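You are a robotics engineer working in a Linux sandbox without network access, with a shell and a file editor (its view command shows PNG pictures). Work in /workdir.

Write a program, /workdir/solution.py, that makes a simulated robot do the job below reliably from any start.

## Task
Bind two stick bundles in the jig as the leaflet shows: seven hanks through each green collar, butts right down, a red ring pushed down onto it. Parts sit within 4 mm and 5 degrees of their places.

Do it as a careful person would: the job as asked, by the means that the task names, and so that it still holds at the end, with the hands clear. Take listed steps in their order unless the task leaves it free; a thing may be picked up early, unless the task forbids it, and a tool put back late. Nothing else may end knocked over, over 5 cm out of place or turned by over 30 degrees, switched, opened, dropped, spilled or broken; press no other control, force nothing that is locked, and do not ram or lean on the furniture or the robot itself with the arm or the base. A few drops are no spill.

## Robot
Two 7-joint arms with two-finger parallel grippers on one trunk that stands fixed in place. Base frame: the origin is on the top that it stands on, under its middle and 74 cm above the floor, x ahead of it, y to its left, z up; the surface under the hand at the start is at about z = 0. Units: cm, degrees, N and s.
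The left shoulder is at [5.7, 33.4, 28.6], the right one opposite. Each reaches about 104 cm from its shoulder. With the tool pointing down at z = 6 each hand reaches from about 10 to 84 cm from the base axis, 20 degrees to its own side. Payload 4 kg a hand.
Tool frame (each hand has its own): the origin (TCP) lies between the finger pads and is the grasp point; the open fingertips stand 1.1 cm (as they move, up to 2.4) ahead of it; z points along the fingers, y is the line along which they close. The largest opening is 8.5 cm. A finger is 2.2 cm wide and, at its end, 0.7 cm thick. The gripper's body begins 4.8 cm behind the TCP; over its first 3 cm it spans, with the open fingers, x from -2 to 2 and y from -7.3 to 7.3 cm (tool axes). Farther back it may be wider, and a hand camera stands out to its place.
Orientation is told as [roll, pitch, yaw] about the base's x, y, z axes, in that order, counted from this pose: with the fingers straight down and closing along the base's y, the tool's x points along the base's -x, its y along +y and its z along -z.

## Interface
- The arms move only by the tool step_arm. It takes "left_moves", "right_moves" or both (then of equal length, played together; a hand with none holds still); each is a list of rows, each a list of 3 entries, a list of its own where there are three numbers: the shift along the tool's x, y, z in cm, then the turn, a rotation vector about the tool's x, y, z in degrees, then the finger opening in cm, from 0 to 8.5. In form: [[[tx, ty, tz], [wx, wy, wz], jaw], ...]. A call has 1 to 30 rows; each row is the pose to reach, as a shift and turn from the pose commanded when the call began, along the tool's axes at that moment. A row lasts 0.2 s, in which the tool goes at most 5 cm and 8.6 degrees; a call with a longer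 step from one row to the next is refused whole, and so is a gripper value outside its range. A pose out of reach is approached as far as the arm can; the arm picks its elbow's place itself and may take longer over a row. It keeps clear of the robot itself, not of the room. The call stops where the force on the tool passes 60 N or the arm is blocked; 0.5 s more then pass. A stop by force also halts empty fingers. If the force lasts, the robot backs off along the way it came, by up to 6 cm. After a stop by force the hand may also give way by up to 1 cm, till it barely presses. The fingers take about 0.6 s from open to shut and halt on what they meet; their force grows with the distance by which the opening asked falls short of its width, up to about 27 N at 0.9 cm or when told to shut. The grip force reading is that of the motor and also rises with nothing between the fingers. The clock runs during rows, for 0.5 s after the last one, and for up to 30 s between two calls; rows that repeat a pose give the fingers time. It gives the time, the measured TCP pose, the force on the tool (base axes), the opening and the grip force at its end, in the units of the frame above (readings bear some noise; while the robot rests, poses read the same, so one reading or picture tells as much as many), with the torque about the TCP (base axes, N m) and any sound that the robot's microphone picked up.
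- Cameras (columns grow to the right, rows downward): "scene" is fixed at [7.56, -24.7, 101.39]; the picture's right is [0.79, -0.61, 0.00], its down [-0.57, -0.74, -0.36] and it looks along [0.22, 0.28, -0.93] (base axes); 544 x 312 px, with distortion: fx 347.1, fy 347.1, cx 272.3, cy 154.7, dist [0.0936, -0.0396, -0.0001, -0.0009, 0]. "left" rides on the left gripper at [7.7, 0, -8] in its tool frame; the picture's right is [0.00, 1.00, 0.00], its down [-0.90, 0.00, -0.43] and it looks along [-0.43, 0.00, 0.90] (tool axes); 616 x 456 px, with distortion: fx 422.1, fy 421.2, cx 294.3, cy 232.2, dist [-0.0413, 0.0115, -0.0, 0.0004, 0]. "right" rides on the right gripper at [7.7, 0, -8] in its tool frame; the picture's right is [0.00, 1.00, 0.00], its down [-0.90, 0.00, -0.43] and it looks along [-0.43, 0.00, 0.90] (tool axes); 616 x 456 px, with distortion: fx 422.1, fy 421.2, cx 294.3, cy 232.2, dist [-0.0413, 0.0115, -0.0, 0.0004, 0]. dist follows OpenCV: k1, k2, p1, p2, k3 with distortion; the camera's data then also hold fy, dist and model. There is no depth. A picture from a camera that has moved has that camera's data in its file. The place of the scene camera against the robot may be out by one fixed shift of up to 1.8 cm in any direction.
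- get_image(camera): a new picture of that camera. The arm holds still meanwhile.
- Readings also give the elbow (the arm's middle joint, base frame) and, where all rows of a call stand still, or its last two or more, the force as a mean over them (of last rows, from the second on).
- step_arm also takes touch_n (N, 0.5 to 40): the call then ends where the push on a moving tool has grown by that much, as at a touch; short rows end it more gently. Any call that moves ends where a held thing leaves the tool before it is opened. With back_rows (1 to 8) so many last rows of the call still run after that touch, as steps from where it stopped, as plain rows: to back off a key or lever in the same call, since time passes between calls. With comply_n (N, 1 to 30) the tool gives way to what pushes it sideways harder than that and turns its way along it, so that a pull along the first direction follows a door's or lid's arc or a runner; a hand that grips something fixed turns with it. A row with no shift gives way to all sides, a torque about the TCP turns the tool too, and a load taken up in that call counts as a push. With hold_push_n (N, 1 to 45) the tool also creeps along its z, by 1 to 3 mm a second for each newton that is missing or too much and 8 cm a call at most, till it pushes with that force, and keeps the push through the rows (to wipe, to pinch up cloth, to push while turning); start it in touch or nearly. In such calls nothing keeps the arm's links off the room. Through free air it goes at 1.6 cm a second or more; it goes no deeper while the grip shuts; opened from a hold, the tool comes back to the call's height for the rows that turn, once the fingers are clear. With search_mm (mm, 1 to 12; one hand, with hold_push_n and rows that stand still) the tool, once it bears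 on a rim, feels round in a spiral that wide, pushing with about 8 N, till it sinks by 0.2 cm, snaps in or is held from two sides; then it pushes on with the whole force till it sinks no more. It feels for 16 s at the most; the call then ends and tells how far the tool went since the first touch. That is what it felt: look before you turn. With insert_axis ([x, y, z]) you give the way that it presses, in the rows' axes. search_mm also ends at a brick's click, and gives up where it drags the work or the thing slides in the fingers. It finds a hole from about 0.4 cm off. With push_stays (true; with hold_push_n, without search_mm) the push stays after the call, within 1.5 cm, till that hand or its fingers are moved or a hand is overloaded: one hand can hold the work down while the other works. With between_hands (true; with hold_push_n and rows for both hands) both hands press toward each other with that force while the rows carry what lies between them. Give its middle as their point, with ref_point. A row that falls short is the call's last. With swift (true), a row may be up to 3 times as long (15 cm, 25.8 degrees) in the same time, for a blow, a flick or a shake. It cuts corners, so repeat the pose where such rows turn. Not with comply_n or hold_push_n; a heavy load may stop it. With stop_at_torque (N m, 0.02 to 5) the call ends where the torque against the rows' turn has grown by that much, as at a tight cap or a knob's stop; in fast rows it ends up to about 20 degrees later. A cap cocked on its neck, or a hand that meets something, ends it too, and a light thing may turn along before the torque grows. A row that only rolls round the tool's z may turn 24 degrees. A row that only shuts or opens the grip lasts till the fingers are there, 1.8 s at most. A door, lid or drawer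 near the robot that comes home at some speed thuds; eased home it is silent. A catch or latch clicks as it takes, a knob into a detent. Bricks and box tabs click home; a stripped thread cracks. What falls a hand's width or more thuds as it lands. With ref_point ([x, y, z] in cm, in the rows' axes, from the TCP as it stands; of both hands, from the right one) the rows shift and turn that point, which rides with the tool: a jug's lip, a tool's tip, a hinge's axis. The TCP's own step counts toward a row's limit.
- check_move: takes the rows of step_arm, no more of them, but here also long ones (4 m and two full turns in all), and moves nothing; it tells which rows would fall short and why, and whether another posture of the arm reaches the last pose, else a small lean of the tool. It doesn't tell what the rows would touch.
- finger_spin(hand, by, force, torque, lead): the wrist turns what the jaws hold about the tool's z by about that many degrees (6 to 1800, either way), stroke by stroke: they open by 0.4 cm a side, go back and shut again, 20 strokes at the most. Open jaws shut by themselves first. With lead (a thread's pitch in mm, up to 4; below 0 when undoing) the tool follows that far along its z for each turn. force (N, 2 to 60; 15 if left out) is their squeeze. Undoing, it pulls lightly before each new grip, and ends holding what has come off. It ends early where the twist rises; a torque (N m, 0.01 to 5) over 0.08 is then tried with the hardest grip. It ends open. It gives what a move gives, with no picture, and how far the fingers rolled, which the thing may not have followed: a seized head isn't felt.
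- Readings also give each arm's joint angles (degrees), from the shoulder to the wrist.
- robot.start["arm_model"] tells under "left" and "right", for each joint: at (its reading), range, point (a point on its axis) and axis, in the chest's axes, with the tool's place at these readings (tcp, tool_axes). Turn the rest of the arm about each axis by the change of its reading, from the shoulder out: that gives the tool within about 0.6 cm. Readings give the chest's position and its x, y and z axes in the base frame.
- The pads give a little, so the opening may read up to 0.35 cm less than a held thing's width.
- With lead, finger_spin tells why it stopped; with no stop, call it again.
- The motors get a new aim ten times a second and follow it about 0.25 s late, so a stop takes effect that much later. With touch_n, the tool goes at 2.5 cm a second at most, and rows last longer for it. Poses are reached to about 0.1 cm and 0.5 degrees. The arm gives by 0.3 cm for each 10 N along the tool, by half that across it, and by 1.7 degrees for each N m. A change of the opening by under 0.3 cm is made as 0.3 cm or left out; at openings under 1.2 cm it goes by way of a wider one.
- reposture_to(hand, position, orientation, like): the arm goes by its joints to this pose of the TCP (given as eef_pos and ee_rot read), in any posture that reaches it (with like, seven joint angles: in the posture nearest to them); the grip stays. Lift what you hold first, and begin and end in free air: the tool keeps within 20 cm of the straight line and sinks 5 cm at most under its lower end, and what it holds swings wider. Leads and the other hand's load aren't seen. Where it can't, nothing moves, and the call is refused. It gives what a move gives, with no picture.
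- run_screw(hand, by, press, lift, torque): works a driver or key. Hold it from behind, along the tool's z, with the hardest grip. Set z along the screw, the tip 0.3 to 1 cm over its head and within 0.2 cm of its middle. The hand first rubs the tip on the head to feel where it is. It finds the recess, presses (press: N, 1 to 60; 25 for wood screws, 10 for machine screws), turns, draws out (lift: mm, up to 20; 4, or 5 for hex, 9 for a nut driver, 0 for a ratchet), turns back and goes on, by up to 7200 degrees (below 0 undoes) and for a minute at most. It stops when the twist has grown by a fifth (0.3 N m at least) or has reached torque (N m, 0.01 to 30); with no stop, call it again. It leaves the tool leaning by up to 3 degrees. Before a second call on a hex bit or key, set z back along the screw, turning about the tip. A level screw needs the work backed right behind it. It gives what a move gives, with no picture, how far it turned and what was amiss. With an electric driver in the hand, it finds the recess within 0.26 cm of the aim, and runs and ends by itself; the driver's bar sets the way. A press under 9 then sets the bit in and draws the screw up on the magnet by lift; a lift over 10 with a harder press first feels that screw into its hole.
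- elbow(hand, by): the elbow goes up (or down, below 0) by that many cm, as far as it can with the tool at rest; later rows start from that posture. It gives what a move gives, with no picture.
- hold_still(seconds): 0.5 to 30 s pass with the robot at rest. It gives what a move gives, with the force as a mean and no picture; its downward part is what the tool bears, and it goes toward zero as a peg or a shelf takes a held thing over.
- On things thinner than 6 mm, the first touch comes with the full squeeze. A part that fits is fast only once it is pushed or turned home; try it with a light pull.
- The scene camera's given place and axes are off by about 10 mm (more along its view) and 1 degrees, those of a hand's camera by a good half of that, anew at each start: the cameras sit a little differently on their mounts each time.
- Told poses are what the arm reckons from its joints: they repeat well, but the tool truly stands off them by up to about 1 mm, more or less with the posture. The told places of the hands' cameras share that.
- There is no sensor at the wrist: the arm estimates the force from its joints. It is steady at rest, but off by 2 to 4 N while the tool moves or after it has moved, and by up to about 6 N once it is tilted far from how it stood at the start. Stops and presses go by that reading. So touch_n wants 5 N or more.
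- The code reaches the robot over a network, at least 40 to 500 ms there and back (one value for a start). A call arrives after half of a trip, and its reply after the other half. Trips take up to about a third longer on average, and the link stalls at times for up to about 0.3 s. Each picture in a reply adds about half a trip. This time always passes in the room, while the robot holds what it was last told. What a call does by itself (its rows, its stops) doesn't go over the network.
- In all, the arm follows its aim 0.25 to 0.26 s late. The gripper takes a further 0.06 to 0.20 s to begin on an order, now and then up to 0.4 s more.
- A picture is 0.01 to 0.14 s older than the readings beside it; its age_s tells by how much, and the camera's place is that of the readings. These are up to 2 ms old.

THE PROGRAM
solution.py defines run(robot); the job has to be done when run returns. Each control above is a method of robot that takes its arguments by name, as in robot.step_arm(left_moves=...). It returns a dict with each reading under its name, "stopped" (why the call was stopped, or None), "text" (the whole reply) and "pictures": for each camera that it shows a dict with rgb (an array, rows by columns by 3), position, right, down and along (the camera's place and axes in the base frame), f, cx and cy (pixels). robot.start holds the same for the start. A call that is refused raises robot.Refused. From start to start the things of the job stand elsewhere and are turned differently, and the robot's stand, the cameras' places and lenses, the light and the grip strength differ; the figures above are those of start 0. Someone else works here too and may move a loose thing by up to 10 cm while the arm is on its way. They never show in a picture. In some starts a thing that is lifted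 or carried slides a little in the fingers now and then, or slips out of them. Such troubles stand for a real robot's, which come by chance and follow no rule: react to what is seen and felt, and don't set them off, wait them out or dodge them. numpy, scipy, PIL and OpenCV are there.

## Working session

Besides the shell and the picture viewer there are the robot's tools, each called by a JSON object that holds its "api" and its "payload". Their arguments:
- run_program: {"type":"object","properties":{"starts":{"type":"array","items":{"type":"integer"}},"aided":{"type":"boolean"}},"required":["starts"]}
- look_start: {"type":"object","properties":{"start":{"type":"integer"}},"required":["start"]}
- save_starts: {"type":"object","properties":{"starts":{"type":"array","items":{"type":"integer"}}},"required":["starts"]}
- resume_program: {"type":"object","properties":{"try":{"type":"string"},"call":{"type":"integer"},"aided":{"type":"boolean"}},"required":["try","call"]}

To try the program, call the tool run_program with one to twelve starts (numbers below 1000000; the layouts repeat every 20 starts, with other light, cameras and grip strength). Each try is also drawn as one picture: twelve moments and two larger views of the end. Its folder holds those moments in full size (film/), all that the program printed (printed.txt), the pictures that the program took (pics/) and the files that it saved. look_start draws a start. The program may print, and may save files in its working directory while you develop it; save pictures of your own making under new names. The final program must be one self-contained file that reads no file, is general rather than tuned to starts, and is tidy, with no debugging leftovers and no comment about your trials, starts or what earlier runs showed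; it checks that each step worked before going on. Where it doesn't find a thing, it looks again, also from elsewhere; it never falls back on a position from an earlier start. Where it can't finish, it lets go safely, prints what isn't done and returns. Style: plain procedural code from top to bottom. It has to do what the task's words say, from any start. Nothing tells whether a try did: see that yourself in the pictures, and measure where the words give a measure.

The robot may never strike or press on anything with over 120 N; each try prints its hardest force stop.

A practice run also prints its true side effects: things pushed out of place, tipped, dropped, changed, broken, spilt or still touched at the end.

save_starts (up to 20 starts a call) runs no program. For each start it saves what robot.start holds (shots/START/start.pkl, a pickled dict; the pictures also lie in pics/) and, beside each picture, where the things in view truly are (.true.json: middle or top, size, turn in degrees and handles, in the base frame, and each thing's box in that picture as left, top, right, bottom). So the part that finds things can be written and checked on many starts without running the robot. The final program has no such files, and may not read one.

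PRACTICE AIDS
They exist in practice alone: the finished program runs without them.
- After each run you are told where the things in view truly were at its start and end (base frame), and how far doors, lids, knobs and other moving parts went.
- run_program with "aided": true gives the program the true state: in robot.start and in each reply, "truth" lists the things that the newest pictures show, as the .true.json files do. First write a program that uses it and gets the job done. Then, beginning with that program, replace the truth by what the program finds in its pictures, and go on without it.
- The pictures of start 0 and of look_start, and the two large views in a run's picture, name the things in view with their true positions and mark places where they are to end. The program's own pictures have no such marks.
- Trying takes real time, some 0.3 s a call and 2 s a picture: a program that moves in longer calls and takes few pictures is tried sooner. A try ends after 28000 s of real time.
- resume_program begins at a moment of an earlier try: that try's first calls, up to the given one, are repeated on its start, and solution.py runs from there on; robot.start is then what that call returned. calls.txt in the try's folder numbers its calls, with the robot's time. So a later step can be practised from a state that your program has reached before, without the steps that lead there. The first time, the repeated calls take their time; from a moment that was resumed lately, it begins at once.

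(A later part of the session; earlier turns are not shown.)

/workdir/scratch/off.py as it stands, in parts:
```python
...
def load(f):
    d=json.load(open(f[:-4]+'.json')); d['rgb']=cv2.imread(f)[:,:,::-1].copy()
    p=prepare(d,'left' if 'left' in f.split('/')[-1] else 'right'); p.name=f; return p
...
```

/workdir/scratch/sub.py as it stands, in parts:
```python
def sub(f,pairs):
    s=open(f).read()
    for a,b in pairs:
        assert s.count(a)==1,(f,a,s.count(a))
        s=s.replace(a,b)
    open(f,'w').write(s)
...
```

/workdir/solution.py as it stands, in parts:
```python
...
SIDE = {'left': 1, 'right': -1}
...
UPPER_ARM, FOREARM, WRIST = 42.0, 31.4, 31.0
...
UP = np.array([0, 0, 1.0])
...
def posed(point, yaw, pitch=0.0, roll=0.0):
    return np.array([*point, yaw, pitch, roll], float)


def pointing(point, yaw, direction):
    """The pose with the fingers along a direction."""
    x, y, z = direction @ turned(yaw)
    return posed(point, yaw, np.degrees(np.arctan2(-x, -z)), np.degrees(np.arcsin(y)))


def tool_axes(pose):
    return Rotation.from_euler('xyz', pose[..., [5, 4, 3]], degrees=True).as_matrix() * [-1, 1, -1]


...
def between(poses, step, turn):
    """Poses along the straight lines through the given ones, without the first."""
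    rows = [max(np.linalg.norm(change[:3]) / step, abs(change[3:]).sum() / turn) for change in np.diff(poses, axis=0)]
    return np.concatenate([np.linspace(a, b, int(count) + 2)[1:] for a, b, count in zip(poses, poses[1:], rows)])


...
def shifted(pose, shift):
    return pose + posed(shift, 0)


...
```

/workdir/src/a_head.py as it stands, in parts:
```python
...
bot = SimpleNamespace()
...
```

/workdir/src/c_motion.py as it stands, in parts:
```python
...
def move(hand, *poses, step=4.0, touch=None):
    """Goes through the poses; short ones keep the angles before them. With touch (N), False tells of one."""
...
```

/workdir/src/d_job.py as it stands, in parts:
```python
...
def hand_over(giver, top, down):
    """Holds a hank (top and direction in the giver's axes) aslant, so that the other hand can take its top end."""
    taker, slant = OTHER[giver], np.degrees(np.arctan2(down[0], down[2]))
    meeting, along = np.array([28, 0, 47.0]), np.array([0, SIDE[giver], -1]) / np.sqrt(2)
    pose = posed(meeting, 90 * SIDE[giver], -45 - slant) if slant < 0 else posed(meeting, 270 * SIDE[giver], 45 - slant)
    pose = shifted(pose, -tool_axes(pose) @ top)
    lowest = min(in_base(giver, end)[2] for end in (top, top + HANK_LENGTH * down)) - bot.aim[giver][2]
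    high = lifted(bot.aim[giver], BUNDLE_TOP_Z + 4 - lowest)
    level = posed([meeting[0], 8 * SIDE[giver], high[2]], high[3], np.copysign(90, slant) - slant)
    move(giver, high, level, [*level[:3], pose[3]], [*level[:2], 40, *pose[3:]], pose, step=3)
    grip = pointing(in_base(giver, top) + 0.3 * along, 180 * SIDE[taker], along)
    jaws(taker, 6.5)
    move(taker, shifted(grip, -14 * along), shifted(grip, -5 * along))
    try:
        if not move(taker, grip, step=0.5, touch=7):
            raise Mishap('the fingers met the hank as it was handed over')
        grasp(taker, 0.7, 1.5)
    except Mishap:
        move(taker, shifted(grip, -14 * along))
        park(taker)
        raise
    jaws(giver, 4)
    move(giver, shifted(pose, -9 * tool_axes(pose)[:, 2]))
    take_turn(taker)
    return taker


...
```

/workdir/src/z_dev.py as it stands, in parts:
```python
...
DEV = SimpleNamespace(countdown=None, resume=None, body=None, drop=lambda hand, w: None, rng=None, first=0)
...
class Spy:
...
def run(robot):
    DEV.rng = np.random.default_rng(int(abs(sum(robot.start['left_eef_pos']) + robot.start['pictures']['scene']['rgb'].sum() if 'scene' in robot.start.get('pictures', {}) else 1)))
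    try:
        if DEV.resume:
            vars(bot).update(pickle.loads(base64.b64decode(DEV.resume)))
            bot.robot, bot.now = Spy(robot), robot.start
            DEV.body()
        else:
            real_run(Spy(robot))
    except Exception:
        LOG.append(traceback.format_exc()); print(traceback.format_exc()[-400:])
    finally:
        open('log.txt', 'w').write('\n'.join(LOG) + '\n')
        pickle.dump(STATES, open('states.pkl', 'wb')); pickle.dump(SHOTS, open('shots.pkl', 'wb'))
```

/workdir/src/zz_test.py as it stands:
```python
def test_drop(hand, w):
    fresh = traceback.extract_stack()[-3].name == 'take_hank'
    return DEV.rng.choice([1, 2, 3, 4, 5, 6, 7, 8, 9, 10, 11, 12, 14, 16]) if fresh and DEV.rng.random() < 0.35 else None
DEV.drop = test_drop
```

```bash
cd /workdir; cat src/b_vision.py src/ba_stray.py
```

```text
# ---------------------------------------------------------------- pictures

def prepare(shot, hand):
    """A picture with its camera and the measures of colour and edges that the finders use."""
    rgb = shot['rgb'].astype(np.float32)
    log = np.log(cv2.GaussianBlur(rgb, (0, 0), 0.7) + 12)
    slope = cv2.Sobel(log, -1, 1, 0, scale=1 / 8) + 1j * cv2.Sobel(log, -1, 0, 1, scale=1 / 8)
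    square = (slope ** 2).sum(2)
    red = log @ np.float32([1, -2, 1])
    return SimpleNamespace(
        hand=hand, shot=shot, log=log, red=red - np.median(red), yellow=log @ np.float32([0.5, 0.5, -1]),
        straw=cv2.GaussianBlur(log @ np.float32([-0.75, 2.5, -1.5]), (0, 0), 1.0),
        edges=square / (abs(square) + 0.002), origin=np.array(shot['position'], float),
        axes=np.column_stack([shot['right'], shot['down'], shot['along']]))


def camera(pic):
    """The true place and axes of a picture's camera."""
    mount = bot.mount[pic.hand]
    return pic.origin + pic.axes @ mount[:3], pic.axes @ Rotation.from_rotvec(mount[3:], degrees=True).as_matrix()


def project(pic, points):
    """Pixels (column + 1j * row) of points in the base frame."""
    eye, axes = camera(pic)
    seen, shot = (points - eye) @ axes, pic.shot
    ray = (seen[..., 0] + 1j * seen[..., 1]) / np.maximum(seen[..., 2], 1)
    r2 = np.minimum(abs(ray) ** 2, 1.5)
    k1, k2, p1, p2, _ = shot['dist']
    ray = ray * (1 + k1 * r2 + k2 * r2 ** 2) + 2 * r2 * (p2 + 1j * p1) + ray ** 2 * (p2 - 1j * p1)
    return shot['f'] * ray.real + shot['cx'] + 1j * (shot['fy'] * ray.imag + shot['cy'])


def back_project(pic, pixel, z):
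    """The point at height z that a pixel shows."""
    eye, axes = camera(pic)
    shot = pic.shot
    lens = np.array([[shot['f'], 0, shot['cx']], [0, shot['fy'], shot['cy']], [0, 0, 1]])
    ray = axes @ [*cv2.undistortPoints(np.array([[pixel]], float), lens, np.array(shot['dist'], float))[0, 0], 1]
    return eye + ray * (z - eye[2]) / min(ray[2], -0.05)


def sample(image, pixels, order=1):
    return map_coordinates(image, [pixels.imag, pixels.real], order=order, mode='nearest')


def inside(pic, pixels):
    rows, columns = pic.red.shape
    return (abs(pixels.real - columns / 2) < columns / 2 - 4) & (abs(pixels.imag - rows / 2) < rows / 2 - 4)


# ---------------------------------------------------------------- outlines: arrays of (point, tangent)

def circle(x, y, z, radius, count):
    angle = np.arange(count) * 2 * np.pi / count
    out = np.column_stack([np.cos(angle), np.sin(angle), 0 * angle])
    return np.stack([[x, y, z] + radius * out, np.cross(UP, out)], 1)


def rectangle(half_x, half_y, z):
    return np.array([[[x, y, z], [0, 1, 0]] for x in (-half_x, half_x) for y in np.arange(0.5 - half_y, half_y, 0.5)]
                    + [[[x, y, z], [1, 0, 0]] for y in (-half_y, half_y) for x in np.arange(0.5 - half_x, half_x, 0.25)])


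def turned(yaw):
    return Rotation.from_euler('z', yaw, degrees=True).as_matrix()


def at(place, x, y, z):
    """The base frame's point for a point given in the axes of a place."""
    return turned(place[2]) @ [x, y, z] + [*place[:2], 0]


def placed(outline, place):
    return outline @ turned(place[2]).T + [[*place[:2], 0], [0, 0, 0]]


def trace(pic, outline):
    """Pixels of an outline, and its normals there."""
    pixels = project(pic, outline[..., 0, :])
    ahead = project(pic, outline[..., 0, :] + 0.01 * outline[..., 1, :]) - pixels
    return pixels, 1j * ahead / (abs(ahead) + 1e-9)


def match(pic, outline, reach, step):
    """Shifts of an outline on a level grid, and how well each follows the picture's edges (up to 1)."""
    xs, ys = (np.arange(-r, r + step / 2, step) for r in reach)
    shifts = np.stack(np.meshgrid(xs, ys, 0.0, indexing='ij'), -1)[:, :, 0]
    score = 0
    for (point, _), normal in zip(outline, trace(pic, outline)[1]):
        pixels = project(pic, point + shifts)
        score = score + (sample(pic.edges, pixels, 0) / normal ** 2).real * inside(pic, pixels)
    return shifts, score / len(outline)


def edges_near(pic, outline, reach):
    """The strongest edge across each point of an outline: pixels, normals and whether there is one."""
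    pixels, normals = trace(pic, outline)
    steps = np.arange(-reach - 0.5, reach + 0.6, 0.1)
    across = pixels[:, None] + steps * normals[:, None]
    light = np.exp(pic.log)
    slope = np.linalg.norm([gaussian_filter1d(sample(light[..., c], across), 5, order=1, mode='nearest')
                            for c in range(3)], axis=0)
    best = slope.argmax(1)
    found = (abs(steps[best]) < reach - 0.3) & (slope.max(1) > 0.4) & inside(pic, pixels)
    return pixels + steps[best] * normals, normals, found


def misfit(pic, outline, edges):
    pixels, normals, found = edges
    return ((project(pic, outline[:, 0]) - pixels) / normals).real[found]


# ---------------------------------------------------------------- the jig and the racks

RIM = np.concatenate([circle(0, 0, RIM_Z, radius, 48) for radius in (3.36, 2.63)])
JIG = np.concatenate([placed(RIM, (0, y, 0)) for y in (-SOCKET_Y, SOCKET_Y)]
                     + [circle(x, y, 1.33, 0.35, 10) for x in (-3, 3) for y in (-11.8, 11.8)])
RACK = rectangle(4.5, 9.5, RACK_Z)


def find_jig(pic):
    """The jig's place, from the rims of its two sockets, or None."""
    middle = back_project(pic, (pic.shot['cx'], pic.shot['cy']), 0)
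    shifts, score = match(pic, placed(RIM[::2], (*middle[:2], 0)), (30, 30), 0.2)
    peaks = (score == maximum_filter(score, 15)) & (score > 0.3)
    pairs = [(s + t, a, b) for (s, a), (t, b) in combinations(zip(score[peaks], shifts[peaks] + middle), 2)
             if abs(np.linalg.norm(a - b) - 2 * SOCKET_Y) < 0.7]
    if not pairs:
        return None
    _, a, b = max(pairs, key=lambda pair: pair[0])
    along = (a - b) * np.sign(a[1] - b[1])
    return np.array([*(a + b)[:2] / 2, np.degrees(np.arctan2(-along[0], along[1]))])


def calibrate(hand, pics, place):
    """Fits the hand camera's mount and the jig's place to several views. Returns the place, or None."""
    def rim_errors(v, rims):
        bot.mount[hand] = v[3:]
        errors = np.array([project(pic, at(v, 0, y, RIM_Z)) - pixel for pic, y, pixel in rims])
        return np.concatenate([errors.real, errors.imag, v[3:]])

    def edge_errors(v, edges):
        bot.mount[hand] = v[3:]
        return np.concatenate([misfit(pic, placed(JIG, v), e) for pic, e in zip(pics, edges)] + [v[3:]])

    v = np.r_[place, np.zeros(6)]
    for reach, step, lowest in ((3, 0.1, 30), (0.4, 0.04, 0)):
        bot.mount[hand], rims = v[3:], []
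        for pic, y in product(pics, (-SOCKET_Y, SOCKET_Y)):
            centre = at(v, 0, y, RIM_Z)
            shifts, score = match(pic, placed(RIM[::2], (*centre[:2], 0)), (reach, reach), step)
            if score.max() > 0.4 and pic.origin[2] > lowest:
                rims.append((pic, y, project(pic, centre + shifts[score == score.max()][0])))
        if len(rims) < 6:
            return None
        v = least_squares(rim_errors, v, args=(rims,), loss='soft_l1').x
    for reach in (3, 2, 2):
        bot.mount[hand] = v[3:]
        edges = [edges_near(pic, placed(JIG, v), reach) for pic in pics]
        v = least_squares(edge_errors, v, args=(edges,), loss='soft_l1', f_scale=0.3).x
    errors = edge_errors(v, edges)
    note('calibrate', hand, len(rims), v, len(errors), np.median(abs(errors)))
    return v[:3] if np.median(abs(errors)) < 0.45 else None


def refine(pic, outline, place):
    """A place shifted so that the outline lies on the picture's edges, or None where it doesn't."""
    shift = np.zeros(2)
    for reach in (4, 2):
        edges = edges_near(pic, placed(outline, place + [*shift, 0]), reach * max(1, 30 / pic.origin[2]))
        if edges[2].sum() < 30:
            return None
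        fit = least_squares(lambda v: misfit(pic, placed(outline, place + [*v, 0]), edges), shift,
                            loss='cauchy', f_scale=0.5)
        shift = fit.x
    note('refine', shift, len(fit.fun), np.mean(abs(fit.fun) < 1))
    return place + [*shift, 0] if np.mean(abs(fit.fun) < 1) > 0.4 else None


def find_rack(pic, near):
    """The place of the rack that stands near the given place, or None."""
    tries = [(*match(pic, placed(RACK[::2], near + [0, 0, turn]), (8, 8), 0.1), turn) for turn in (-4, -2, 0, 2, 4)]
    shifts, score, turn = max(tries, key=lambda t: t[1].max())
    note('rack', score.max(), shifts[score == score.max()][0], turn)
    if score.max() < 0.25:
        return None
    return refine(pic, RACK, near + [*shifts[score == score.max()][0, :2], turn])


# ---------------------------------------------------------------- collars and rings ("bands")

def band_mask(pic, kind):
    """The pixels that have a band's colour."""
    return np.uint8(pic.red > 0.4 if kind == 'ring' else pic.red < -0.35)


def silhouette(eye, centre, axis, height):
    """Points on a band's outer border and on its hole's, as seen from an eye, and which of the latter show."""
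    rise = (eye - centre) @ axis
    axis, rise = axis * np.sign(rise), max(abs(rise), 0.1)
    toward = eye - centre - rise * axis
    away = np.linalg.norm(toward)
    angle = np.arange(48) * np.pi / 24
    out = (np.outer(np.cos(angle), toward) + np.outer(np.sin(angle), np.cross(axis, toward))) / away
    facing = np.cos(angle) * away
    outer = centre + BAND_R * out + np.outer(np.where(facing > BAND_R, -0.5, 0.5), axis * (height - 0.2))
    inner = centre + BORE_R * out + np.outer(np.where(facing > BORE_R, 0.5, -0.5), axis * (height - 0.4))
    return outer, inner, 2 * abs(facing - BORE_R) * BORE_R * rise > 1.2 * height * (away ** 2 + BORE_R ** 2)


def fit_band(pics, kind, centre, axis, slack, tilt=0.0):
    """Fits a band to the border of its colour, from a guess that may be off by slack (x, y, z) and tilt.

    Returns its centre and axis, and the share of its outline that lies on that border.
    """
    sights = []
    for pic in pics:
        mask, eye = band_mask(pic, kind), camera(pic)[0]
        gap = cv2.distanceTransform(1 - mask, cv2.DIST_L2, 5) - cv2.distanceTransform(mask, cv2.DIST_L2, 5)
        sights.append((pic, eye, cv2.GaussianBlur(gap, (0, 0), 1.0), pic.shot['f'] / np.linalg.norm(centre - eye)))
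    freedom = np.array([*slack, *[np.radians(tilt)] * 3, 0.05])

    def pose(v):
        return centre + (v * freedom)[:3], Rotation.from_rotvec((v * freedom)[3:6]).apply(axis)

    def errors(v, holes):
        band = pose(v)
        for (pic, eye, gap, scale), open_part in zip(sights, holes):
            outer, inner, _ = silhouette(eye, *band, HEIGHT[kind])
            pixels = project(pic, np.concatenate([outer, inner[open_part]]))
            yield np.where(inside(pic, pixels), sample(gap, pixels) / scale + v[6] * freedom[6], 1)

    def cost(v, holes, spread):
        return sum(np.log1p((error / spread) ** 2).mean() for error in errors(v, holes)) + 0.01 * v @ v

    v = np.zeros(7)
    for spread in (0.5, 0.1):
        holes = [silhouette(sight[1], *pose(v), HEIGHT[kind])[2] for sight in sights]
        v = minimize(cost, v, args=(holes, spread), method='BFGS', options={'eps': 0.01, 'gtol': 1e-3}).x
    centre, axis = pose(v)
    shares = [np.mean(abs(error) < max(0.13, 1.2 / sight[3])) for error, sight in zip(errors(v, holes), sights)]
    return centre, axis * np.copysign(1, axis[2]), np.mean(shares)


def patches(pic, kind):
    """The middle pixels of the patches that have a band's colour and about its size."""
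    mask = cv2.morphologyEx(band_mask(pic, kind), cv2.MORPH_CLOSE, np.ones((11, 11), np.uint8))
    for x, y, wide, high, area in cv2.connectedComponentsWithStats(mask)[2][1:]:
        pixel = (x + wide / 2, y + high / 2)
        scale = pic.shot['f'] / np.linalg.norm(back_project(pic, pixel, 1) - pic.origin)
        if area > 2 * scale ** 2 and 3.5 < max(wide, high) / scale < 14:
            yield pixel


def band_pose(pics, kind, near):
    """The centre, axis and quality of the band that several pictures show near a point, level or not."""
    def fit(axis, tilt):
        centre, axis, _ = fit_band(pics, kind, near, axis, (1, 1, 2), tilt)
        shares = sorted(fit_band([pic], kind, centre, axis, (0.1, 0.1, 0))[2] for pic in pics)
        return centre, axis, np.mean(shares[-2:])

    level = fit(UP, 0)
    if level[2] > 0.85:
        return level
    tilted = max((fit(turned(yaw) @ [np.sin(tilt), 0, np.cos(tilt)], 20)
                  for tilt, yaws in ((0.5, (0, 120, 240)), (1.5, (0, 60, 120))) for yaw in yaws), key=lambda band: band[2])
    note('level', level, 'tilted', tilted)
    return tilted if tilted[2] > level[2] + 0.1 and tilted[1][2] < 0.985 else level


def find_bands(pics, kind):
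    """The bands of a kind over the table that at least two of the pictures show, as (centre, axis, quality)."""
    cover = [cv2.GaussianBlur(band_mask(pic, kind).astype(np.float32), (0, 0), 14) for pic in pics]
    sightings, found = [], []
    for pic in pics:
        for pixel in patches(pic, kind):
            ray = np.array([back_project(pic, pixel, z) for z in np.arange(1, 28, 0.5)])
            covered = np.array([sample(image, project(other, ray)) * inside(other, project(other, ray))
                                for other, image in zip(pics, cover)])
            best = np.sqrt(covered).sum(0).argmax()
            sightings.append((ray[best], [other for other, amount in zip(pics, covered[:, best]) if amount > 0.05]))
    for near, showing in sorted(sightings, key=lambda sighting: -len(sighting[1])):
        if len(showing) > 1 and near[0] > TABLE_EDGE_X and all(np.linalg.norm(near - band[0]) > 3.5 for band in found):
            found.append(band_pose(showing, kind, near))
            note('band', kind, near, len(showing), *found[-1])
    return [band for band in found if band[0][2] > 0]


# ---------------------------------------------------------------- a hank between the fingers

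def peaks(profile):
    """A profile in units of its usual spread."""
    return profile / (1.5 * np.median(abs(profile)) + 1e-9)


def fit_hank(pic, grip, axes, length):
    """Measures a hank that hangs from the grip point along the z of axes, about length long.

    Returns its butt, the direction from top to butt, and how clearly both ties showed.
    """
    eye = (camera(pic)[0] - grip) @ axes

    def seen(image, x, y, z):
        return sample(image, project(pic, grip + np.stack(np.broadcast_arrays(x, y, z), -1) @ axes.T))

    # Sideways: the straight strip that stands out best.
    zs, ys = np.arange(5, length - 1, 0.4), np.arange(-3.5, 3.51, 0.025)
    strip = 0
    for image in (pic.yellow, -0.3 * pic.log[..., 2]):
        slope = np.clip(gaussian_filter1d(seen(image, 0, ys, zs[:, None]), 2.5, order=1), -0.03, 0.03)
        strip = strip + np.roll(slope, 23, 1) - np.roll(slope, -23, 1)
    y_top, y_butt = np.meshgrid(np.arange(-0.5, 0.51, 0.02), np.arange(-2.8, 2.81, 0.02))
    line = y_top[..., None] + (y_butt - y_top)[..., None] * zs / length
    score = map_coordinates(strip, [np.indices(line.shape)[2], (line - ys[0]) / 0.025], order=1).mean(-1)
    y_top, y_butt = y_top.flat[score.argmax()], y_butt.flat[score.argmax()]

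    # Lengthways: the white ties and the butt, by the angle under which the camera sees them.
    rays = np.arange(1, 40, 0.02)
    slant = np.tan(np.radians(rays))[:, None]
    depth = np.minimum((eye[0] - HANK_R) / slant, length - eye[2])
    round_ = np.radians(np.linspace(-50, 50, 13))
    front = (eye[0] - depth * slant + HANK_R * (np.cos(round_) - 1),
             y_top + (y_butt - y_top) * (eye[2] + depth) / length + HANK_R * np.sin(round_), eye[2] + depth)
    straw = seen(pic.yellow, *front).mean(1)
    tie = peaks(gaussian_filter1d(straw - 0.5 * seen(pic.log[..., 2], *front).mean(1), 9, order=2))
    butt = peaks(gaussian_filter1d(straw, 12, order=1))

    def marks(x_butt, slide):
        levels = [length + slide - height for height in (0.75, *TIES)]
        return [np.degrees(np.arctan2(eye[0] - HANK_R - x_butt * z / (length + slide), z - eye[2])) for z in levels]

    grid = np.meshgrid(np.arange(-5, 5, 0.04), np.arange(-1.5, 2.9, 0.05))
    score = sum(weight * np.arcsinh(np.interp(mark, rays, profile) / 2)
                for mark, profile, weight in zip(marks(*grid), (butt, tie, tie), (0.7, 1, 1)))
    score -= 0.15 * sum(np.log1p((values / 0.3) ** 2) for values in grid)
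    guess = [values.flat[score.argmax()] for values in grid]
    found = [np.where(abs(rays - mark) < 0.3, profile, -np.inf).argmax()
             for mark, profile in zip(marks(*guess), (butt, tie, tie))]
    x_butt, slide = least_squares(lambda v: (marks(*v) - rays[found]) / [0.15, 0.04, 0.06], guess, loss='cauchy').x
    down = axes @ [x_butt, y_butt - y_top, length + slide]
    note('hank', np.array([x_butt, slide, y_top, y_butt]), marks(x_butt, slide) - rays[found], np.array([butt[found[0]], *tie[found[1:]]]))
    return grip + axes @ [x_butt, y_butt, length + slide], down / np.linalg.norm(down), tie[found[1:]].min()


# ---------------------------------------------------------------- a hank that has fallen

def blank_out(pic, standing):
    """Marks what tells nothing of a fallen hank: the open fingers, the collars and the standing hanks (balls)."""
    rows, columns = pic.red.shape
    pic.blank = cv2.dilate(band_mask(pic, 'collar'), np.ones((5, 5), np.uint8))
    pic.blank[int(0.64 * rows):, abs(np.arange(columns) - pic.shot['cx']) > 0.2 * columns] = 1
    eye, axes = camera(pic)
    for pixel, depth, radius in zip(project(pic, standing[:, :3]), (standing[:, :3] - eye) @ axes[:, 2], standing[:, 3]):
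        cv2.circle(pic.blank, (int(pixel.real), int(pixel.imag)), int(radius * pic.shot['f'] / max(depth, 5)), 1, -1)


def in_view(pic, pixels):
    return inside(pic, pixels) & (sample(pic.blank, pixels, 0) == 0)


def straw_cloud(pics, spot):
    """Points round the spot that show as thin straw from every side."""
    grid = np.mgrid[-36:36:0.5, -36:36:0.5].reshape(2, -1).T + spot[:2]
    cloud = []
    for z in np.arange(HANK_R, 30, 0.6):
        points, votes = np.column_stack([grid, np.full(len(grid), z)]), np.zeros((2, len(grid)))
        for pic in pics:
            size = int(pic.shot['f'] / max(pic.origin[2] - z, 12)) * 2 + 1
            thin = cv2.morphologyEx(pic.straw, cv2.MORPH_TOPHAT, np.ones((size, size), np.uint8))
            pixels = project(pic, points)
            shown, found = in_view(pic, pixels), sample(thin, pixels, 0) > 0.14
            votes += [shown & found, shown & ~found]
            alive = votes[1] <= len(pics) // 5
            points, votes = points[alive], votes[:, alive]
        cloud.append(points[votes[0] >= 3 + votes[1]])
    return np.concatenate(cloud)


def strip(pics, point, direction, marks):
    """How far a strip as wide as a hank stands out from both its sides, per picture and mark along a line."""
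    points, contrast = point + marks[:, None] * direction, []
    for pic in pics:
        across = np.cross(point - camera(pic)[0], direction)
        pixels = project(pic, points + np.multiply.outer([-0.3, 0, 0.3, -0.9, 0.9], across / np.linalg.norm(across))[:, None])
        values = sample(pic.straw, pixels)
        contrast.append(np.ma.array(values[:3].mean(0) - values[3:].max(0), mask=~in_view(pic, pixels[1])))
    return np.ma.array(contrast)


def straight_runs(cloud):
    """Lines (point, direction) through the longest straight runs of a cloud."""
    dice = np.random.default_rng(0)
    for _ in range(6):
        if len(cloud) < 20:
            return
        best = (0, None)
        for a, b in cloud[dice.integers(len(cloud), size=(500, 2))]:
            if 5 < np.linalg.norm(b - a) < HANK_LENGTH:
                direction = (b - a) / np.linalg.norm(b - a)
                near = np.linalg.norm(np.cross(cloud - a, direction), axis=1) < 0.7
                best = max(best, (len(np.unique(((cloud[near] - a) @ direction).round())) + near.sum() / 100, near), key=lambda b: b[0])
        if best[0] < 9:
            return
        point = cloud[best[1]].mean(0)
        direction = np.linalg.svd(cloud[best[1]] - point, full_matrices=False)[2][0]
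        yield point, direction
        cloud = cloud[np.linalg.norm(np.cross(cloud - point, direction), axis=1) > 1.6]


def fit_run(pics, point, direction):
    """Fits a hank's length of a line to the pictures. Returns its middle, direction and quality."""
    half = np.arange(-12, 12.1, 0.5)

    def quality(middle, way):
        shown = np.tanh(strip(pics, middle, way, half) / 0.15).clip(0)
        return np.mean(shown.sum(0).filled(0) / np.maximum(shown.count(0), 2))

    for _ in range(2):
        point = max((point + t * direction for t in np.arange(-12, 12.1, 0.5)), key=lambda p: quality(p, direction))
        sideways = np.linalg.svd(direction[None])[2][1:]

        def line(v):
            way = direction + v[2:] @ sideways / 12
            return point + v[:2] @ sideways, way / np.linalg.norm(way)

        fit = minimize(lambda v: -quality(*line(v)), np.zeros(4), method='Nelder-Mead',
                       options={'initial_simplex': 0.5 * np.eye(5, 4), 'xatol': 0.02})
        point, direction = line(fit.x)
    shown = np.tanh(strip(pics, point, direction, half) / 0.15).clip(0)
    return point, direction, np.mean((shown.sum(0).filled(0) - 1.5).clip(0) / (np.maximum(shown.count(0), 3) - 1.5))


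def hank_ends(pics, middle, direction):
    """The top of the hank that lies along a line, and its direction to the butt, from its ends and its ties."""
    marks = np.arange(-20, 20, 0.05)
    contrast, straw = strip(pics, middle, direction, marks), []
    for pic in pics:
        toward = np.cross(direction, np.cross(camera(pic)[0] - middle, direction))
        surface = middle + marks[:, None] * direction + HANK_R * toward / np.linalg.norm(toward)
        straw.append(sample(pic.yellow, project(pic, surface)))
    rise, dip = (np.tanh(np.ma.array(slope, mask=contrast.mask).mean(0).filled(0)) for slope in (
        gaussian_filter1d(contrast.data.clip(0, 0.4), 6, order=1) / 0.015, gaussian_filter1d(straw, 5, order=2) / 0.002))

    def score(centre, sign):
        butt, *ties, top = centre + sign * (HANK_LENGTH / 2 - np.array([0, *TIES, HANK_LENGTH]))
        return (np.interp(ties, marks, dip).sum() + sign * (0.5 * np.interp(top, marks, rise) - np.interp(butt, marks, rise))
                - 0.02 * centre ** 2)

    signs = (-1, 1) if abs(direction[2]) < 0.4 else (-np.sign(direction[2]),)
    centre, sign = max(product(np.arange(-6, 6, 0.05), signs), key=lambda pair: score(*pair))
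    note('ends', centre, score(centre, sign), max(score(c, -sign) for c in np.arange(-6, 6, 0.05)))
    return middle + (centre - sign * HANK_LENGTH / 2) * direction, sign * direction


def find_hank(pics, spot):
    """The fallen hank that the pictures show best round a spot: its middle, direction and quality, or None."""
    runs = [fit_run(pics, *line) for line in straight_runs(straw_cloud(pics, spot))]
    note('runs', *[f'{np.round(m, 1)} {np.round(d, 2)} {q:.2f}' for m, d, q in runs if q > 0.15])
    return max((run for run in runs if run[2] > 0.2 and -2 < run[0][2] - abs(run[1][2]) * HANK_LENGTH / 2 < 9),
               key=lambda run: run[2], default=None)
```

```bash
cd /workdir; cat scratch/off.py scratch/sub.py; cat > scratch/t1.py <<'E'
import sys; sys.path.insert(0,'/workdir')
from solution import *
def bend(hand, poses):
    axes, shoulder = tool_axes(poses), np.array([6, 33 * SIDE[hand], 28.6])
    wrist = poses[:, :3] - WRIST * axes[:, :, 2]
    span = np.linalg.norm(wrist - shoulder, axis=1, keepdims=True)
    out = (wrist - shoulder) / span
    normal = np.cross(UP, out) / np.linalg.norm(out[:, :2], axis=1, keepdims=True)
    cosine = np.clip((UPPER_ARM ** 2 + span ** 2 - FOREARM ** 2) / (2 * UPPER_ARM * span), -1, 1)
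    elbow = shoulder + UPPER_ARM * (cosine * out + np.sqrt(1 - cosine ** 2) * np.cross(out, normal))
    a,b=wrist-elbow,axes[:,:,2]
    return np.degrees(np.arctan2(np.linalg.norm(np.cross(a, b), axis=1), (a * b).sum(1))).round()
along=np.array([0,1,-1])/2**.5
home=posed((38,-42,44),-90)
for m in ([28,0,47],[28,0,44],[24,0,47],[32,0,47]):
  g=pointing(np.array(m),-180,along); print(g)
  for via in ([],[posed((m[0],-18,42),-180)]):
    for back in (14,9):
      print(m,len(via),back,bend('right',between([home,*via,shifted(g,-back*along),g],6,24)))
E
python3 scratch/t1.py
```

```text
import glob, json, sys, cv2, numpy as np
np.set_printoptions(precision=2, suppress=True, linewidth=200)
def note(*a): print(*[np.round(x,2) if isinstance(x,(float,np.floating)) else x for x in a])
for f in sorted(glob.glob('/workdir/src/[a-y]*_*.py')): exec(compile(open(f).read(), f, 'exec'))
bot.mount={'left':np.zeros(6),'right':np.zeros(6)}
def load(f):
    d=json.load(open(f[:-4]+'.json')); d['rgb']=cv2.imread(f)[:,:,::-1].copy()
    p=prepare(d,'left' if 'left' in f.split('/')[-1] else 'right'); p.name=f; return p
def files(run,hand=''): return [f for f in sorted(glob.glob(f'/workdir/runs/{run}/pics/*{hand}.png'),key=lambda f:int(f.split('/')[-1].split('_')[0])) if '/000_' not in f]
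def overlay(p,X,sc=2,col=(0,255,0),im=None):
    if im is None: im=cv2.resize(p.shot['rgb'][:,:,::-1],None,fx=sc,fy=sc,interpolation=cv2.INTER_CUBIC)
    U=X if np.iscomplexobj(X) else project(p,np.reshape(X,(-1,3)))
    for u in np.ravel(U):
        if abs(u)<3000: cv2.circle(im,(int(((u.real+.5)*sc-.5)*16),int(((u.imag+.5)*sc-.5)*16)),14,col,-1,cv2.LINE_AA,4)
    return im
def sheet(ims,cols,out='/workdir/scratch/a.png'):
    H=max(i.shape[0] for i in ims);W=max(i.shape[1] for i in ims)
    ims=[cv2.copyMakeBorder(i,0,H-i.shape[0],0,W-i.shape[1],0) for i in ims]
    while len(ims)%cols: ims.append(np.zeros_like(ims[0]))
    cv2.imwrite(out,np.vstack([np.hstack(ims[i:i+cols]) for i in range(0,len(ims),cols)]))
def sub(f,pairs):
    s=open(f).read()
    for a,b in pairs:
        assert s.count(a)==1,(f,a,s.count(a))
        s=s.replace(a,b)
    open(f,'w').write(s)
def cut(f,a,b,new):
    s=open(f).read(); i=s.index(a); j=s.index(b,i) if b else len(s)
    open(f,'w').write(s[:i]+new+s[j:])
[  28.    0.   47. -180.    0.  -45.]
[28, 0, 47] 0 14 [108. 116. 121. 122. 118. 111. 100.  89.  80.  70.]
[28, 0, 47] 0 9 [107. 114. 118. 117. 112. 103.  89.  79.  70.]
[28, 0, 47] 1 14 [ 97.  97.  96.  96.  95.  96.  98. 100.  89.  80.  70.]
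[28, 0, 47] 1 9 [97. 97. 96. 96. 95. 93. 92. 89. 79. 70.]
[  28.    0.   44. -180.    0.  -45.]
[28, 0, 44] 0 14 [108. 116. 119. 117. 109.  96.  86.  76.  66.]
[28, 0, 44] 0 9 [106. 112. 115. 114. 109.  99.  85.  75.  66.]
[28, 0, 44] 1 14 [97. 97. 96. 96. 95. 94. 95. 96. 86. 76. 66.]
[28, 0, 44] 1 9 [97. 97. 96. 96. 95. 92. 88. 85. 75. 66.]
[  24.    0.   47. -180.    0.  -45.]
[24, 0, 47] 0 14 [108. 116. 121. 122. 118. 112. 100.  89.  78.  68.]
[24, 0, 47] 0 9 [107. 114. 117. 117. 112. 103.  88.  78.  68.]
[24, 0, 47] 1 14 [ 97.  97.  97.  97.  96.  96.  98. 100.  89.  78.  68.]
[24, 0, 47] 1 9 [97. 97. 97. 97. 96. 94. 91. 88. 78. 68.]
[  32.    0.   47. -180.    0.  -45.]
[32, 0, 47] 0 14 [109. 118. 122. 120. 112.  99.  90.  81.  72.]
[32, 0, 47] 0 9 [107. 114. 118. 117. 112. 103.  89.  80.  72.]
[32, 0, 47] 1 14 [97. 97. 96. 95. 94. 96. 98. 99. 90. 81. 72.]
[32, 0, 47] 1 9 [97. 97. 96. 95. 94. 94. 92. 89. 80. 72.]
```

```bash
cd /workdir; cat > scratch/resume.py <<'E'
"""usage: resume.py RUN N BODY (N: state or picture number) -> writes src/zz_test.py"""
import pickle,sys,base64
run,n,body=sys.argv[1],int(sys.argv[2]),sys.argv[3]
st=pickle.load(open(f'/workdir/runs/{run}/states.pkl','rb'))
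if n in st: s=st[n]
else:
    shot=[x for x in pickle.load(open(f'/workdir/runs/{run}/shots.pkl','rb')) if x['n']==n][0]
    s=pickle.dumps({**pickle.loads(shot['state']),'now':shot['now']})
open('/workdir/src/zz_test.py','w').write(f"DEV.resume, DEV.first = {base64.b64encode(s)!r}, {n}\ndef body():\n    "+body.replace('\\n','\n    ')+"\nDEV.body = body\n")
E
cp src/zz_test.py scratch/zz_drop_hanks.py
python3 - <<'E'
exec(open('/workdir/scratch/sub.py').read())
sub('/workdir/src/z_dev.py',[("""            vars(bot).update(pickle.loads(base64.b64decode(DEV.resume)))
            bot.robot, bot.now = Spy(robot), robot.start
""","""            bot.robot, bot.now = Spy(robot), robot.start
            vars(bot).update(pickle.loads(base64.b64decode(DEV.resume)))
""")])
sub('/workdir/src/d_job.py',[("    move(taker, shifted(grip, -14 * along), shifted(grip, -5 * along))\n","    way = [posed((meeting[0], 18 * SIDE[taker], 42), grip[3]), shifted(grip, -11 * along)]\n    move(taker, *way, shifted(grip, -5 * along))\n"),
("        move(taker, shifted(grip, -14 * along))\n","        move(taker, *way[::-1])\n")])
E
sed -n 140,165p runs/018_start116/log.txt | cut -c1-150; sed -n 140,152p runs/018_start116/calls.txt | cut -c1-100
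```

```text
       #130 step right t181.0 [38.05, -41.99, 43.98] [-0.1, 0.0, -90.1] F[-0.3, 0.2, -0.7] w7.09 q[-24   3  -9  79   0  98 105] e[  8 -34  71]  
       #131 repo right t182.2 [38.05, -41.99, 43.98] [-0.1, 0.0, -90.1] F[-0.2, 0.1, -0.6] w7.09 q[-24   3  -9  79   0  98 105] e[  8 -34  71]  
       #132 step left t183.6 [37.98, 41.95, 44.05] [0.0, 0.0, 89.9] F[-0.6, -1.2, 0.1] w8.51 q[-15   3   1  79   0  98 106] e[ 8 34 71]  
       #134 step left t186.8 [27.04, 1.52, 40.02] [0.1, 18.0, 89.9] F[-1.3, 0.1, -0.7] w8.51 q[ 13  -1 -32  93 -14  75  47] e[ 5 34 71]  
       #135 pic left
       #137 step left t188.8 [37.09, 9.63, 40.02] [0.1, 18.1, 90.0] F[-1.6, 0.1, -0.7] w8.51 q[  3   5 -22  88 -15  80  66] e[ 9 33 71]  
       #138 pic left
       #140 step left t191.1 [17.02, 9.59, 39.98] [0.0, 18.1, 90.0] F[0.6, -0.5, 0.8] w8.51 q[  4 -22 -25 106 -25  85  61] e[-10  35  67]  
       #141 pic left
       #143 step left t193.6 [17.14, -10.41, 39.96] [0.1, 18.1, 90.0] F[-1.8, 1.1, 0.8] w8.51 q[ 21  13 -64  85  10  71   6] e[15 30 70]  
       #144 pic left
       #146 step left t196.0 [37.1, -10.43, 39.98] [0.2, 18.1, 90.0] F[-1.8, 1.5, -0.1] w8.51 q[ 17  29 -56  66  17  80  24] e[25 28 66]  
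       #147 pic left
 196.0 runs [13.6  7.8  0.6] [1.   0.07 0.04] 0.80
 196.0 level (array([34.69, -1.88,  4.8 ]), array([0., 0., 1.]), np.float64(0.7695707070707071)) tilted (array([34.7 , -1.9 ,  4.81]), array([ 0.07, -
 196.0 band collar [35.  -1.8  3. ] 5 [34.69 -1.88  4.8 ] [0. 0. 1.] 0.77
 196.0 level (array([ 34.7 , -15.95,   4.67]), array([0., 0., 1.]), np.float64(0.7929841897233202)) tilted (array([ 34.68, -15.93,   4.85]), array([ 0
 196.0 band collar [ 34.84 -16.14   4.  ] 3 [ 34.7  -15.95   4.67] [0. 0. 1.] 0.79
 196.0 band ring [20.56 18.69  3.  ] 5 [20.25 19.72  0.39] [0. 0. 1.] 0.87
 196.0 level (array([-11.7 ,  -7.69,  -2.12]), array([0., 0., 1.]), np.float64(0.11120129870129869)) tilted (array([-13.72,  -6.27,  -2.88]), array([-
 196.0 band ring [-8.66 -6.22  1.  ] 2 [-11.7   -7.69  -2.12] [0. 0. 1.] 0.11
 196.0 band ring [ 18.83 -29.47   1.5 ] 2 [ 18.86 -29.74   0.7 ] [0. 0. 1.] 0.89
       #148 step left t213.7 [37.1, -10.43, 39.97] [0.1, 18.1, 90.0] F[-1.7, 1.3, -0.1] w8.51 q[ 17  29 -56  66  17  80  24] e[25 28 66]  
       #149 repo left t218.6 [37.97, 42.0, 44.01] [-0.1, -0.2, 90.0] F[-0.7, -0.7, -1.0] w8.51 q[-20   3  -5  79   0  98 106] e[ 8 34 71]  
 218.6 ends 0.1 2.19 1.39
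 218.6 EVENT found [1.24 6.95 0.1 ] [1.   0.07 0.04]
140 191.1 s step_arm
141 191.2 s get_image
142 191.3 s check_move
143 193.6 s step_arm
144 193.7 s get_image
145 193.8 s check_move
146 196.0 s step_arm
147 196.1 s get_image
148 213.7 s step_arm
149 218.6 s reposture_to
150 219.1 s check_move
151 219.9 s step_arm
152 220.7 s reposture_to
```

```bash
cd /workdir; for d in runs/01[2-6]*; do f=$d/log.txt; [ -f $f ] || continue; grep -n -B3 -i -E 'left the|leaves|no longer|slipp|slid' $f | grep -E '#[0-9]+ step' | tail -6 | sed "s|^|$(basename $d) |" | sed -E 's/ q\[[^]]*\] e\[[^]]*\]//; s/ F\[[^]]*\]//; s/ +/ /g' | cut -c1-170; done | head -50
```

```text
012_start3 136- #110 step right t183.3 [37.13, -20.06, 25.14] [0.0, 0.0, -90.1] w4.19 q[ 6 9 -18 109 3 63 64] 
012_start3 137- #111 step right t184.5 [37.13, -20.06, 25.17] [0.0, 0.0, -90.1] w1.04 q[ 6 9 -18 109 3 63 64] 
012_start3 138- #112 step right t186.0 [37.09, -20.09, 33.03] [0.1, 0.0, -90.1] w1.04 q[ 6 5 -18 98 2 78 66] 
012_start3 139: #113 step right t187.5 [30.18, -11.27, 33.0] [0.4, 0.0, -90.2] w0.0 q[ 18 3 -26 99 2 78 46] stopped in row 6 (right hand): the held thing left the tool; t
013_start104 84- #70 step left t126.6 [11.89, 3.97, 3.72] [0.1, -15.1, 179.6] w7.03 q[ -78 -48 -119 129 -64 61 5] 
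013_start104 85- #71 step left t128.4 [11.87, 3.98, 3.72] [0.1, -15.1, 179.6] w4.75 q[ -78 -49 -119 129 -64 61 5] 
013_start104 87: #72 step left t131.6 [25.73, 2.32, 16.03] [0.2, -15.0, 124.4] w0.0 q[ -90 -40 -121 99 -29 76 33] stopped in row 12 (left hand): the held thing left the t
013_start106 209- #168 step right t358.1 [31.95, -32.62, 30.02] [-0.2, 0.0, -89.8] w4.24 q[-59 -7 -51 112 -6 73 99] 
013_start106 210- #169 step right t360.9 [31.9, -32.55, 25.17] [-0.2, -0.1, -89.8] w4.24 q[-57 -2 -54 119 -2 63 93] 
013_start106 211- #170 step right t362.2 [31.9, -32.55, 25.15] [-0.2, -0.2, -89.8] w1.04 q[-57 -2 -54 119 -2 63 93] 
013_start106 212: #171 step right t363.7 [31.9, -32.46, 32.53] [0.0, -0.2, -89.8] w0.0 q[-59 -9 -50 108 -7 78 101] stopped in row 4 (right hand): the held thing left the 
014_start110 305- #248 step left t456.1 [36.89, 27.18, 33.06] [0.1, 0.0, 90.4] w1.04 
014_start110 307- #250 step left t460.1 [26.93, 8.15, 33.0] [0.0, -0.3, 90.4] w0.0 test drop 
014_start110 341- #278 step left t513.9 [36.88, 32.14, 25.19] [0.0, 0.0, 90.3] w4.23 
014_start110 342- #279 step left t515.5 [36.89, 32.15, 25.22] [-0.1, 0.0, 90.3] w1.04 
014_start110 343- #280 step left t517.0 [36.94, 32.15, 33.04] [-0.1, 0.0, 90.4] w1.04 
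014_start110 344: #281 step left t518.6 [30.51, 21.84, 33.0] [-0.2, -0.2, 90.4] w0.0 stopped in row 5 (left hand): the held thing left the tool; the commanded pose is now
014_start111 201- #156 step right t290.5 [33.35, -19.81, 33.04] [0.2, 0.1, -89.6] w0.0 test drop 
014_start111 236- #185 step right t348.0 [41.89, -32.55, 25.23] [0.2, 0.0, -89.8] w1.03 
014_start111 238- #187 step right t350.5 [41.95, -32.53, 31.1] [0.2, 0.0, -89.8] w0.0 test drop 
014_start111 266- #211 step left t385.9 [29.95, 6.89, 33.2] [0.0, 0.2, 90.4] w0.0 test drop 
014_start111 350- #277 step left t521.7 [41.88, 34.6, 33.03] [0.0, 0.0, 90.1] w1.03 
014_start111 352- #279 step left t525.2 [34.35, 25.39, 33.04] [0.0, 0.0, 90.1] w0.0 test drop 
014_start112 188- #149 step right t300.4 [32.14, -30.02, 25.23] [0.0, 0.0, -90.0] w1.04 
014_start112 190- #151 step right t303.5 [32.15, -30.01, 33.03] [-0.1, 0.2, -90.0] w0.0 test drop 
014_start112 259- #206 step left t424.0 [31.99, 16.87, 25.23] [-0.1, 0.0, 90.0] w1.04 
014_start112 261- #208 step left t427.5 [31.97, 16.87, 33.0] [0.2, 0.0, 90.0] w0.0 test drop 
014_start112 319- #254 step left t518.9 [24.76, 2.97, 33.02] [0.0, 0.1, 90.3] w0.0 test drop 
014_start112 345- #276 step left t557.8 [24.7, 3.0, 33.01] [0.1, 0.2, 90.0] w0.0 test drop ['heard: thud']
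014_start113 206- #169 step right t289.3 [37.04, -35.05, 33.02] [-0.2, 0.0, -90.0] w1.02 
014_start113 208- #171 step right t291.8 [31.05, -28.49, 33.02] [-0.1, 0.0, -90.0] w0.0 test drop ['heard: thud']
014_start113 288- #233 step left t420.1 [36.97, 11.86, 33.1] [-0.2, 0.2, 90.5] w1.02 
014_start113 290- #235 step left t422.9 [26.95, 5.79, 33.05] [-0.1, 0.2, 90.6] w0.0 test drop 
014_start113 310- #253 step left t453.0 [41.88, 14.41, 33.02] [0.0, 0.0, 90.3] w1.02 
014_start113 312- #255 step left t457.2 [26.89, -2.2, 33.03] [0.0, -0.2, 90.4] w0.0 test drop 
014_start114 228- #179 step right t350.8 [28.53, -16.42, 33.01] [-0.2, -0.1, -90.0] w0.0 test drop 
014_start114 266- #211 step left t414.7 [36.92, 21.8, 33.0] [0.0, 0.0, 90.0] w1.04 
014_start114 268- #213 step left t418.6 [26.84, 7.83, 33.02] [0.1, 0.2, 90.0] w0.0 test drop 
014_start114 294- #235 step left t456.4 [31.33, 4.43, 33.09] [0.1, -0.1, 89.9] w0.0 test drop 
014_start114 330- #265 step left t514.2 [41.91, 29.3, 33.03] [0.1, 0.2, 89.8] w1.04 
014_start114 332- #267 step left t518.5 [26.87, 7.79, 32.99] [-0.1, 0.1, 90.0] w0.0 test drop 
014_start115 363- #287 step left t508.9 [37.01, 16.9, 33.01] [-0.1, 0.0, 90.1] w1.04 
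014_start115 365- #289 step left t512.3 [27.04, -2.13, 33.0] [-0.1, 0.0, 90.1] w0.0 test drop 
014_start115 385- #307 step left t542.3 [42.06, 19.39, 33.06] [-0.1, 0.1, 90.2] w1.04 
014_start115 387- #309 step left t546.1 [27.04, 0.52, 33.01] [-0.1, -0.2, 90.2] w0.0 test drop 
014_start115 406- #326 step left t574.8 [37.08, 21.89, 25.21] [-0.1, 0.0, 90.1] w1.04 
014_start115 408- #328 step left t578.0 [37.08, 21.93, 33.02] [0.2, 0.2, 90.1] w0.0 test drop 
015_start100 63- #51 step right t97.6 [7.66, -11.29, 3.63] [0.2, -30.1, 179.9] w4.76 
015_start100 66: #53 step right t102.1 [22.7, -12.43, 34.0] [0.2, -30.3, -118.2] w0.0 stopped in row 17 (right hand): the held thing left the tool; the commanded pose is 
015_start100 199- #151 step right t304.1 [31.97, -35.09, 30.0] [0.2, 0.2, -89.9] w4.16 
```

```bash
cd /workdir; grep -l 'no longer where' runs/*/log.txt | head; f=$(ls shots/0/pics/*scene*.true.json shots/0/*scene*.true.json 2>/dev/null | head -1); python3 -c "
import json,sys
d=json.load(open('$f'))
d=d if isinstance(d,list) else d.get('things',d)
for t in d: print(str(t)[:200])
" | head -20; ls runs/018_start116
```

```text
runs/016_start116/log.txt
{'name': 'palm stick hank', 'centre': [37.6, 24.5, 13.3], 'size': [1.2, 1.2, 25.0], 'yaw': -90.0, 'tilt': 3, 'foot_top_z': [0.8, 25.8], 'box': [247, 43, 251, 93]}
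{'name': 'palm stick hank', 'centre': [37.6, 19.5, 13.3], 'size': [1.2, 1.2, 25.0], 'yaw': -90.0, 'tilt': 3, 'foot_top_z': [0.8, 25.8], 'box': [257, 57, 262, 105]}
{'name': 'palm stick hank', 'centre': [37.6, 14.5, 13.3], 'size': [1.2, 1.2, 25.0], 'yaw': -90.0, 'tilt': 3, 'foot_top_z': [0.8, 25.8], 'box': [267, 69, 274, 117]}
{'name': 'palm stick hank', 'centre': [37.6, 9.5, 13.3], 'size': [1.2, 1.2, 25.0], 'yaw': -90.0, 'tilt': 3, 'foot_top_z': [0.8, 25.8], 'box': [278, 83, 287, 128]}
{'name': 'palm stick hank', 'centre': [32.6, 22.0, 13.3], 'size': [1.2, 1.2, 25.0], 'yaw': -90.0, 'tilt': 3, 'foot_top_z': [0.8, 25.8], 'box': [237, 60, 244, 109]}
{'name': 'palm stick hank', 'centre': [32.6, 17.0, 13.3], 'size': [1.2, 1.2, 25.0], 'yaw': -90.0, 'tilt': 3, 'foot_top_z': [0.8, 25.8], 'box': [248, 73, 253, 120]}
{'name': 'palm stick hank', 'centre': [32.6, 12.0, 13.3], 'size': [1.2, 1.2, 25.0], 'yaw': -90.0, 'tilt': 3, 'foot_top_z': [0.8, 25.8], 'box': [260, 88, 264, 132]}
{'name': 'green raffia collar', 'centre': [12.1, -1.6, 1.4], 'size': [4.7, 4.7, 2.8], 'yaw': 6.0, 'tilt': 0, 'foot_top_z': [0.0, 2.8], 'box': [227, 197, 244, 216]}
{'name': 'red raffia ring', 'centre': [22.7, 25.0, 0.8], 'size': [4.7, 4.7, 1.6], 'yaw': -13.0, 'tilt': 0, 'foot_top_z': [0.0, 1.6], 'box': [205, 113, 221, 128]}
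{'name': 'palm stick hank', 'centre': [37.6, -27.5, 13.3], 'size': [1.2, 1.2, 25.0], 'yaw': -90.0, 'tilt': 3, 'foot_top_z': [0.8, 25.8], 'box': [362, 199, 395, 225]}
{'name': 'palm stick hank', 'centre': [37.6, -32.5, 13.3], 'size': [1.2, 1.2, 25.0], 'yaw': -90.0, 'tilt': 3, 'foot_top_z': [0.8, 25.8], 'box': [376, 216, 414, 240]}
{'name': 'palm stick hank', 'centre': [37.6, -37.5, 13.3], 'size': [1.2, 1.2, 25.0], 'yaw': -90.0, 'tilt': 3, 'foot_top_z': [0.8, 25.8], 'box': [389, 236, 432, 256]}
{'name': 'palm stick hank', 'centre': [37.6, -42.5, 13.3], 'size': [1.2, 1.2, 25.0], 'yaw': -90.0, 'tilt': 3, 'foot_top_z': [0.8, 25.8], 'box': [415, 257, 452, 270]}
{'name': 'palm stick hank', 'centre': [32.6, -30.0, 13.3], 'size': [1.2, 1.2, 25.0], 'yaw': -90.0, 'tilt': 3, 'foot_top_z': [0.8, 25.8], 'box': [355, 222, 387, 244]}
{'name': 'palm stick hank', 'centre': [32.6, -35.0, 13.3], 'size': [1.2, 1.2, 25.0], 'yaw': -90.0, 'tilt': 3, 'foot_top_z': [0.8, 25.8], 'box': [369, 241, 406, 260]}
{'name': 'palm stick hank', 'centre': [32.6, -40.0, 13.3], 'size': [1.2, 1.2, 25.0], 'yaw': -90.0, 'tilt': 3, 'foot_top_z': [0.8, 25.8], 'box': [383, 262, 424, 277]}
calls.txt
film
film.png
log.txt
pics
printed.txt
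shots.pkl
solution.py
states.pkl
```

```bash
cd /workdir; grep -v '^ *#' runs/016_start116/log.txt | grep -B3 -A1 'no longer where' | cut -c1-170 | head -12; grep -h 'held ' runs/01[3-8]*/log.txt | grep -v '#' | awk '{print $3, $NF}' | sort | awk '{a[$1]=a[$1]" "$2} END{for(k in a) print k, a[k]}'; grep -n -B1 -A3 'held collar.*0.39' runs/018_start118/log.txt | cut -c1-200
```

```text
 189.8 band ring [20.61 18.78  1.  ] 5 [20.56 18.81  0.66] [0. 0. 1.] 0.86
 189.8 way left 295 4 12.4 [26.22  8.38  3.4  90.    0.    0.  ] 1.51
 202.7 pick collar [26.22  8.38  1.4 ] [0. 0. 1.] [-0.59  1.43  0.  ] 0.21
 202.7 MISHAP seat_collar left the collar is no longer where it was
 226.6 band collar [26.23  8.58  2.5 ] 5 [26.25  8.42  1.9 ] [0. 0. 1.] 0.85
--
 226.6 band ring [20.72 18.84  1.  ] 5 [20.56 18.81  0.67] [0. 0. 1.] 0.84
 226.6 way left 295 4 12.4 [26.25  8.42  3.4  90.    0.    0.  ] 1.51
 244.8 pick collar [26.25  8.42  1.4 ] [0. 0. 1.] [-0.64  1.42  0.  ] 0.17
 244.8 MISHAP seat_collar left the collar is no longer where it was
 269.0 level (array([26.23,  8.4 ,  1.88]), array([0., 0., 1.]), np.float64(0.8470744680851063)) tilted (array([26.24,  8.42,  1.93]), array([-0.04,  0.03,  1.  ]), np.fl
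--
ring  0.9 0.94 0.94 0.94 0.95 0.95 0.95 0.96 0.96 0.96 0.96 0.96 0.96 0.96 0.96 0.97 0.97 0.97 0.97 0.97 0.97 0.98 0.98 0.98 0.98 0.99 0.99 0.99 0.99 0.99 1.0 1.0 1.0 1.0 1.0 1.0 1.0 1.0 1.0 1.0 1.0 1.0 1.0 1.0 1.0 1.0 1.0 1.0 1.0 1.0 1.0 1.0 1.0 1.0 1.0 1.0 1.0 1.0 1.0 1.0 1.0 1.0 1.0 1.0 1.0 1.0 1.0 1.0 1.0 1.0 1.0 1.0 1.0
collar  0.38 0.39 0.6 0.67 0.69 0.71 0.76 0.79 0.84 0.85 0.87 0.87 0.89 0.89 0.89 0.9 0.9 0.91 0.91 0.91 0.92 0.92 0.92 0.92 0.92 0.92 0.93 0.93 0.93 0.93 0.94 0.95 0.95 0.95 0.97 0.98 0.98 0.98 1.0 1.0 1.0 1.0 1.0 1.0 1.0 1.0
118- 173.9 refine [-0.04 -0.07] 111 0.86
119: 173.9 held collar [0.21 0.04 1.95] -1.05 0.39
120- 173.9 MISHAP seat_collar left the collar could not be made out in the fingers
121-       #114 step right t175.1 [38.0, -42.01, 44.0] [0.0, 0.0, -89.9] F[-0.2, 0.5, -0.5] w7.0 q[-25   3 -10  79   0  98 105] e[  8 -34  71]  
122-       #115 repo right t176.4 [38.0, -42.01, 44.0] [0.0, 0.0, -89.9] F[-0.3, 0.3, -0.6] w7.0 q[-25   3 -10  79   0  98 105] e[  8 -34  71]  
```

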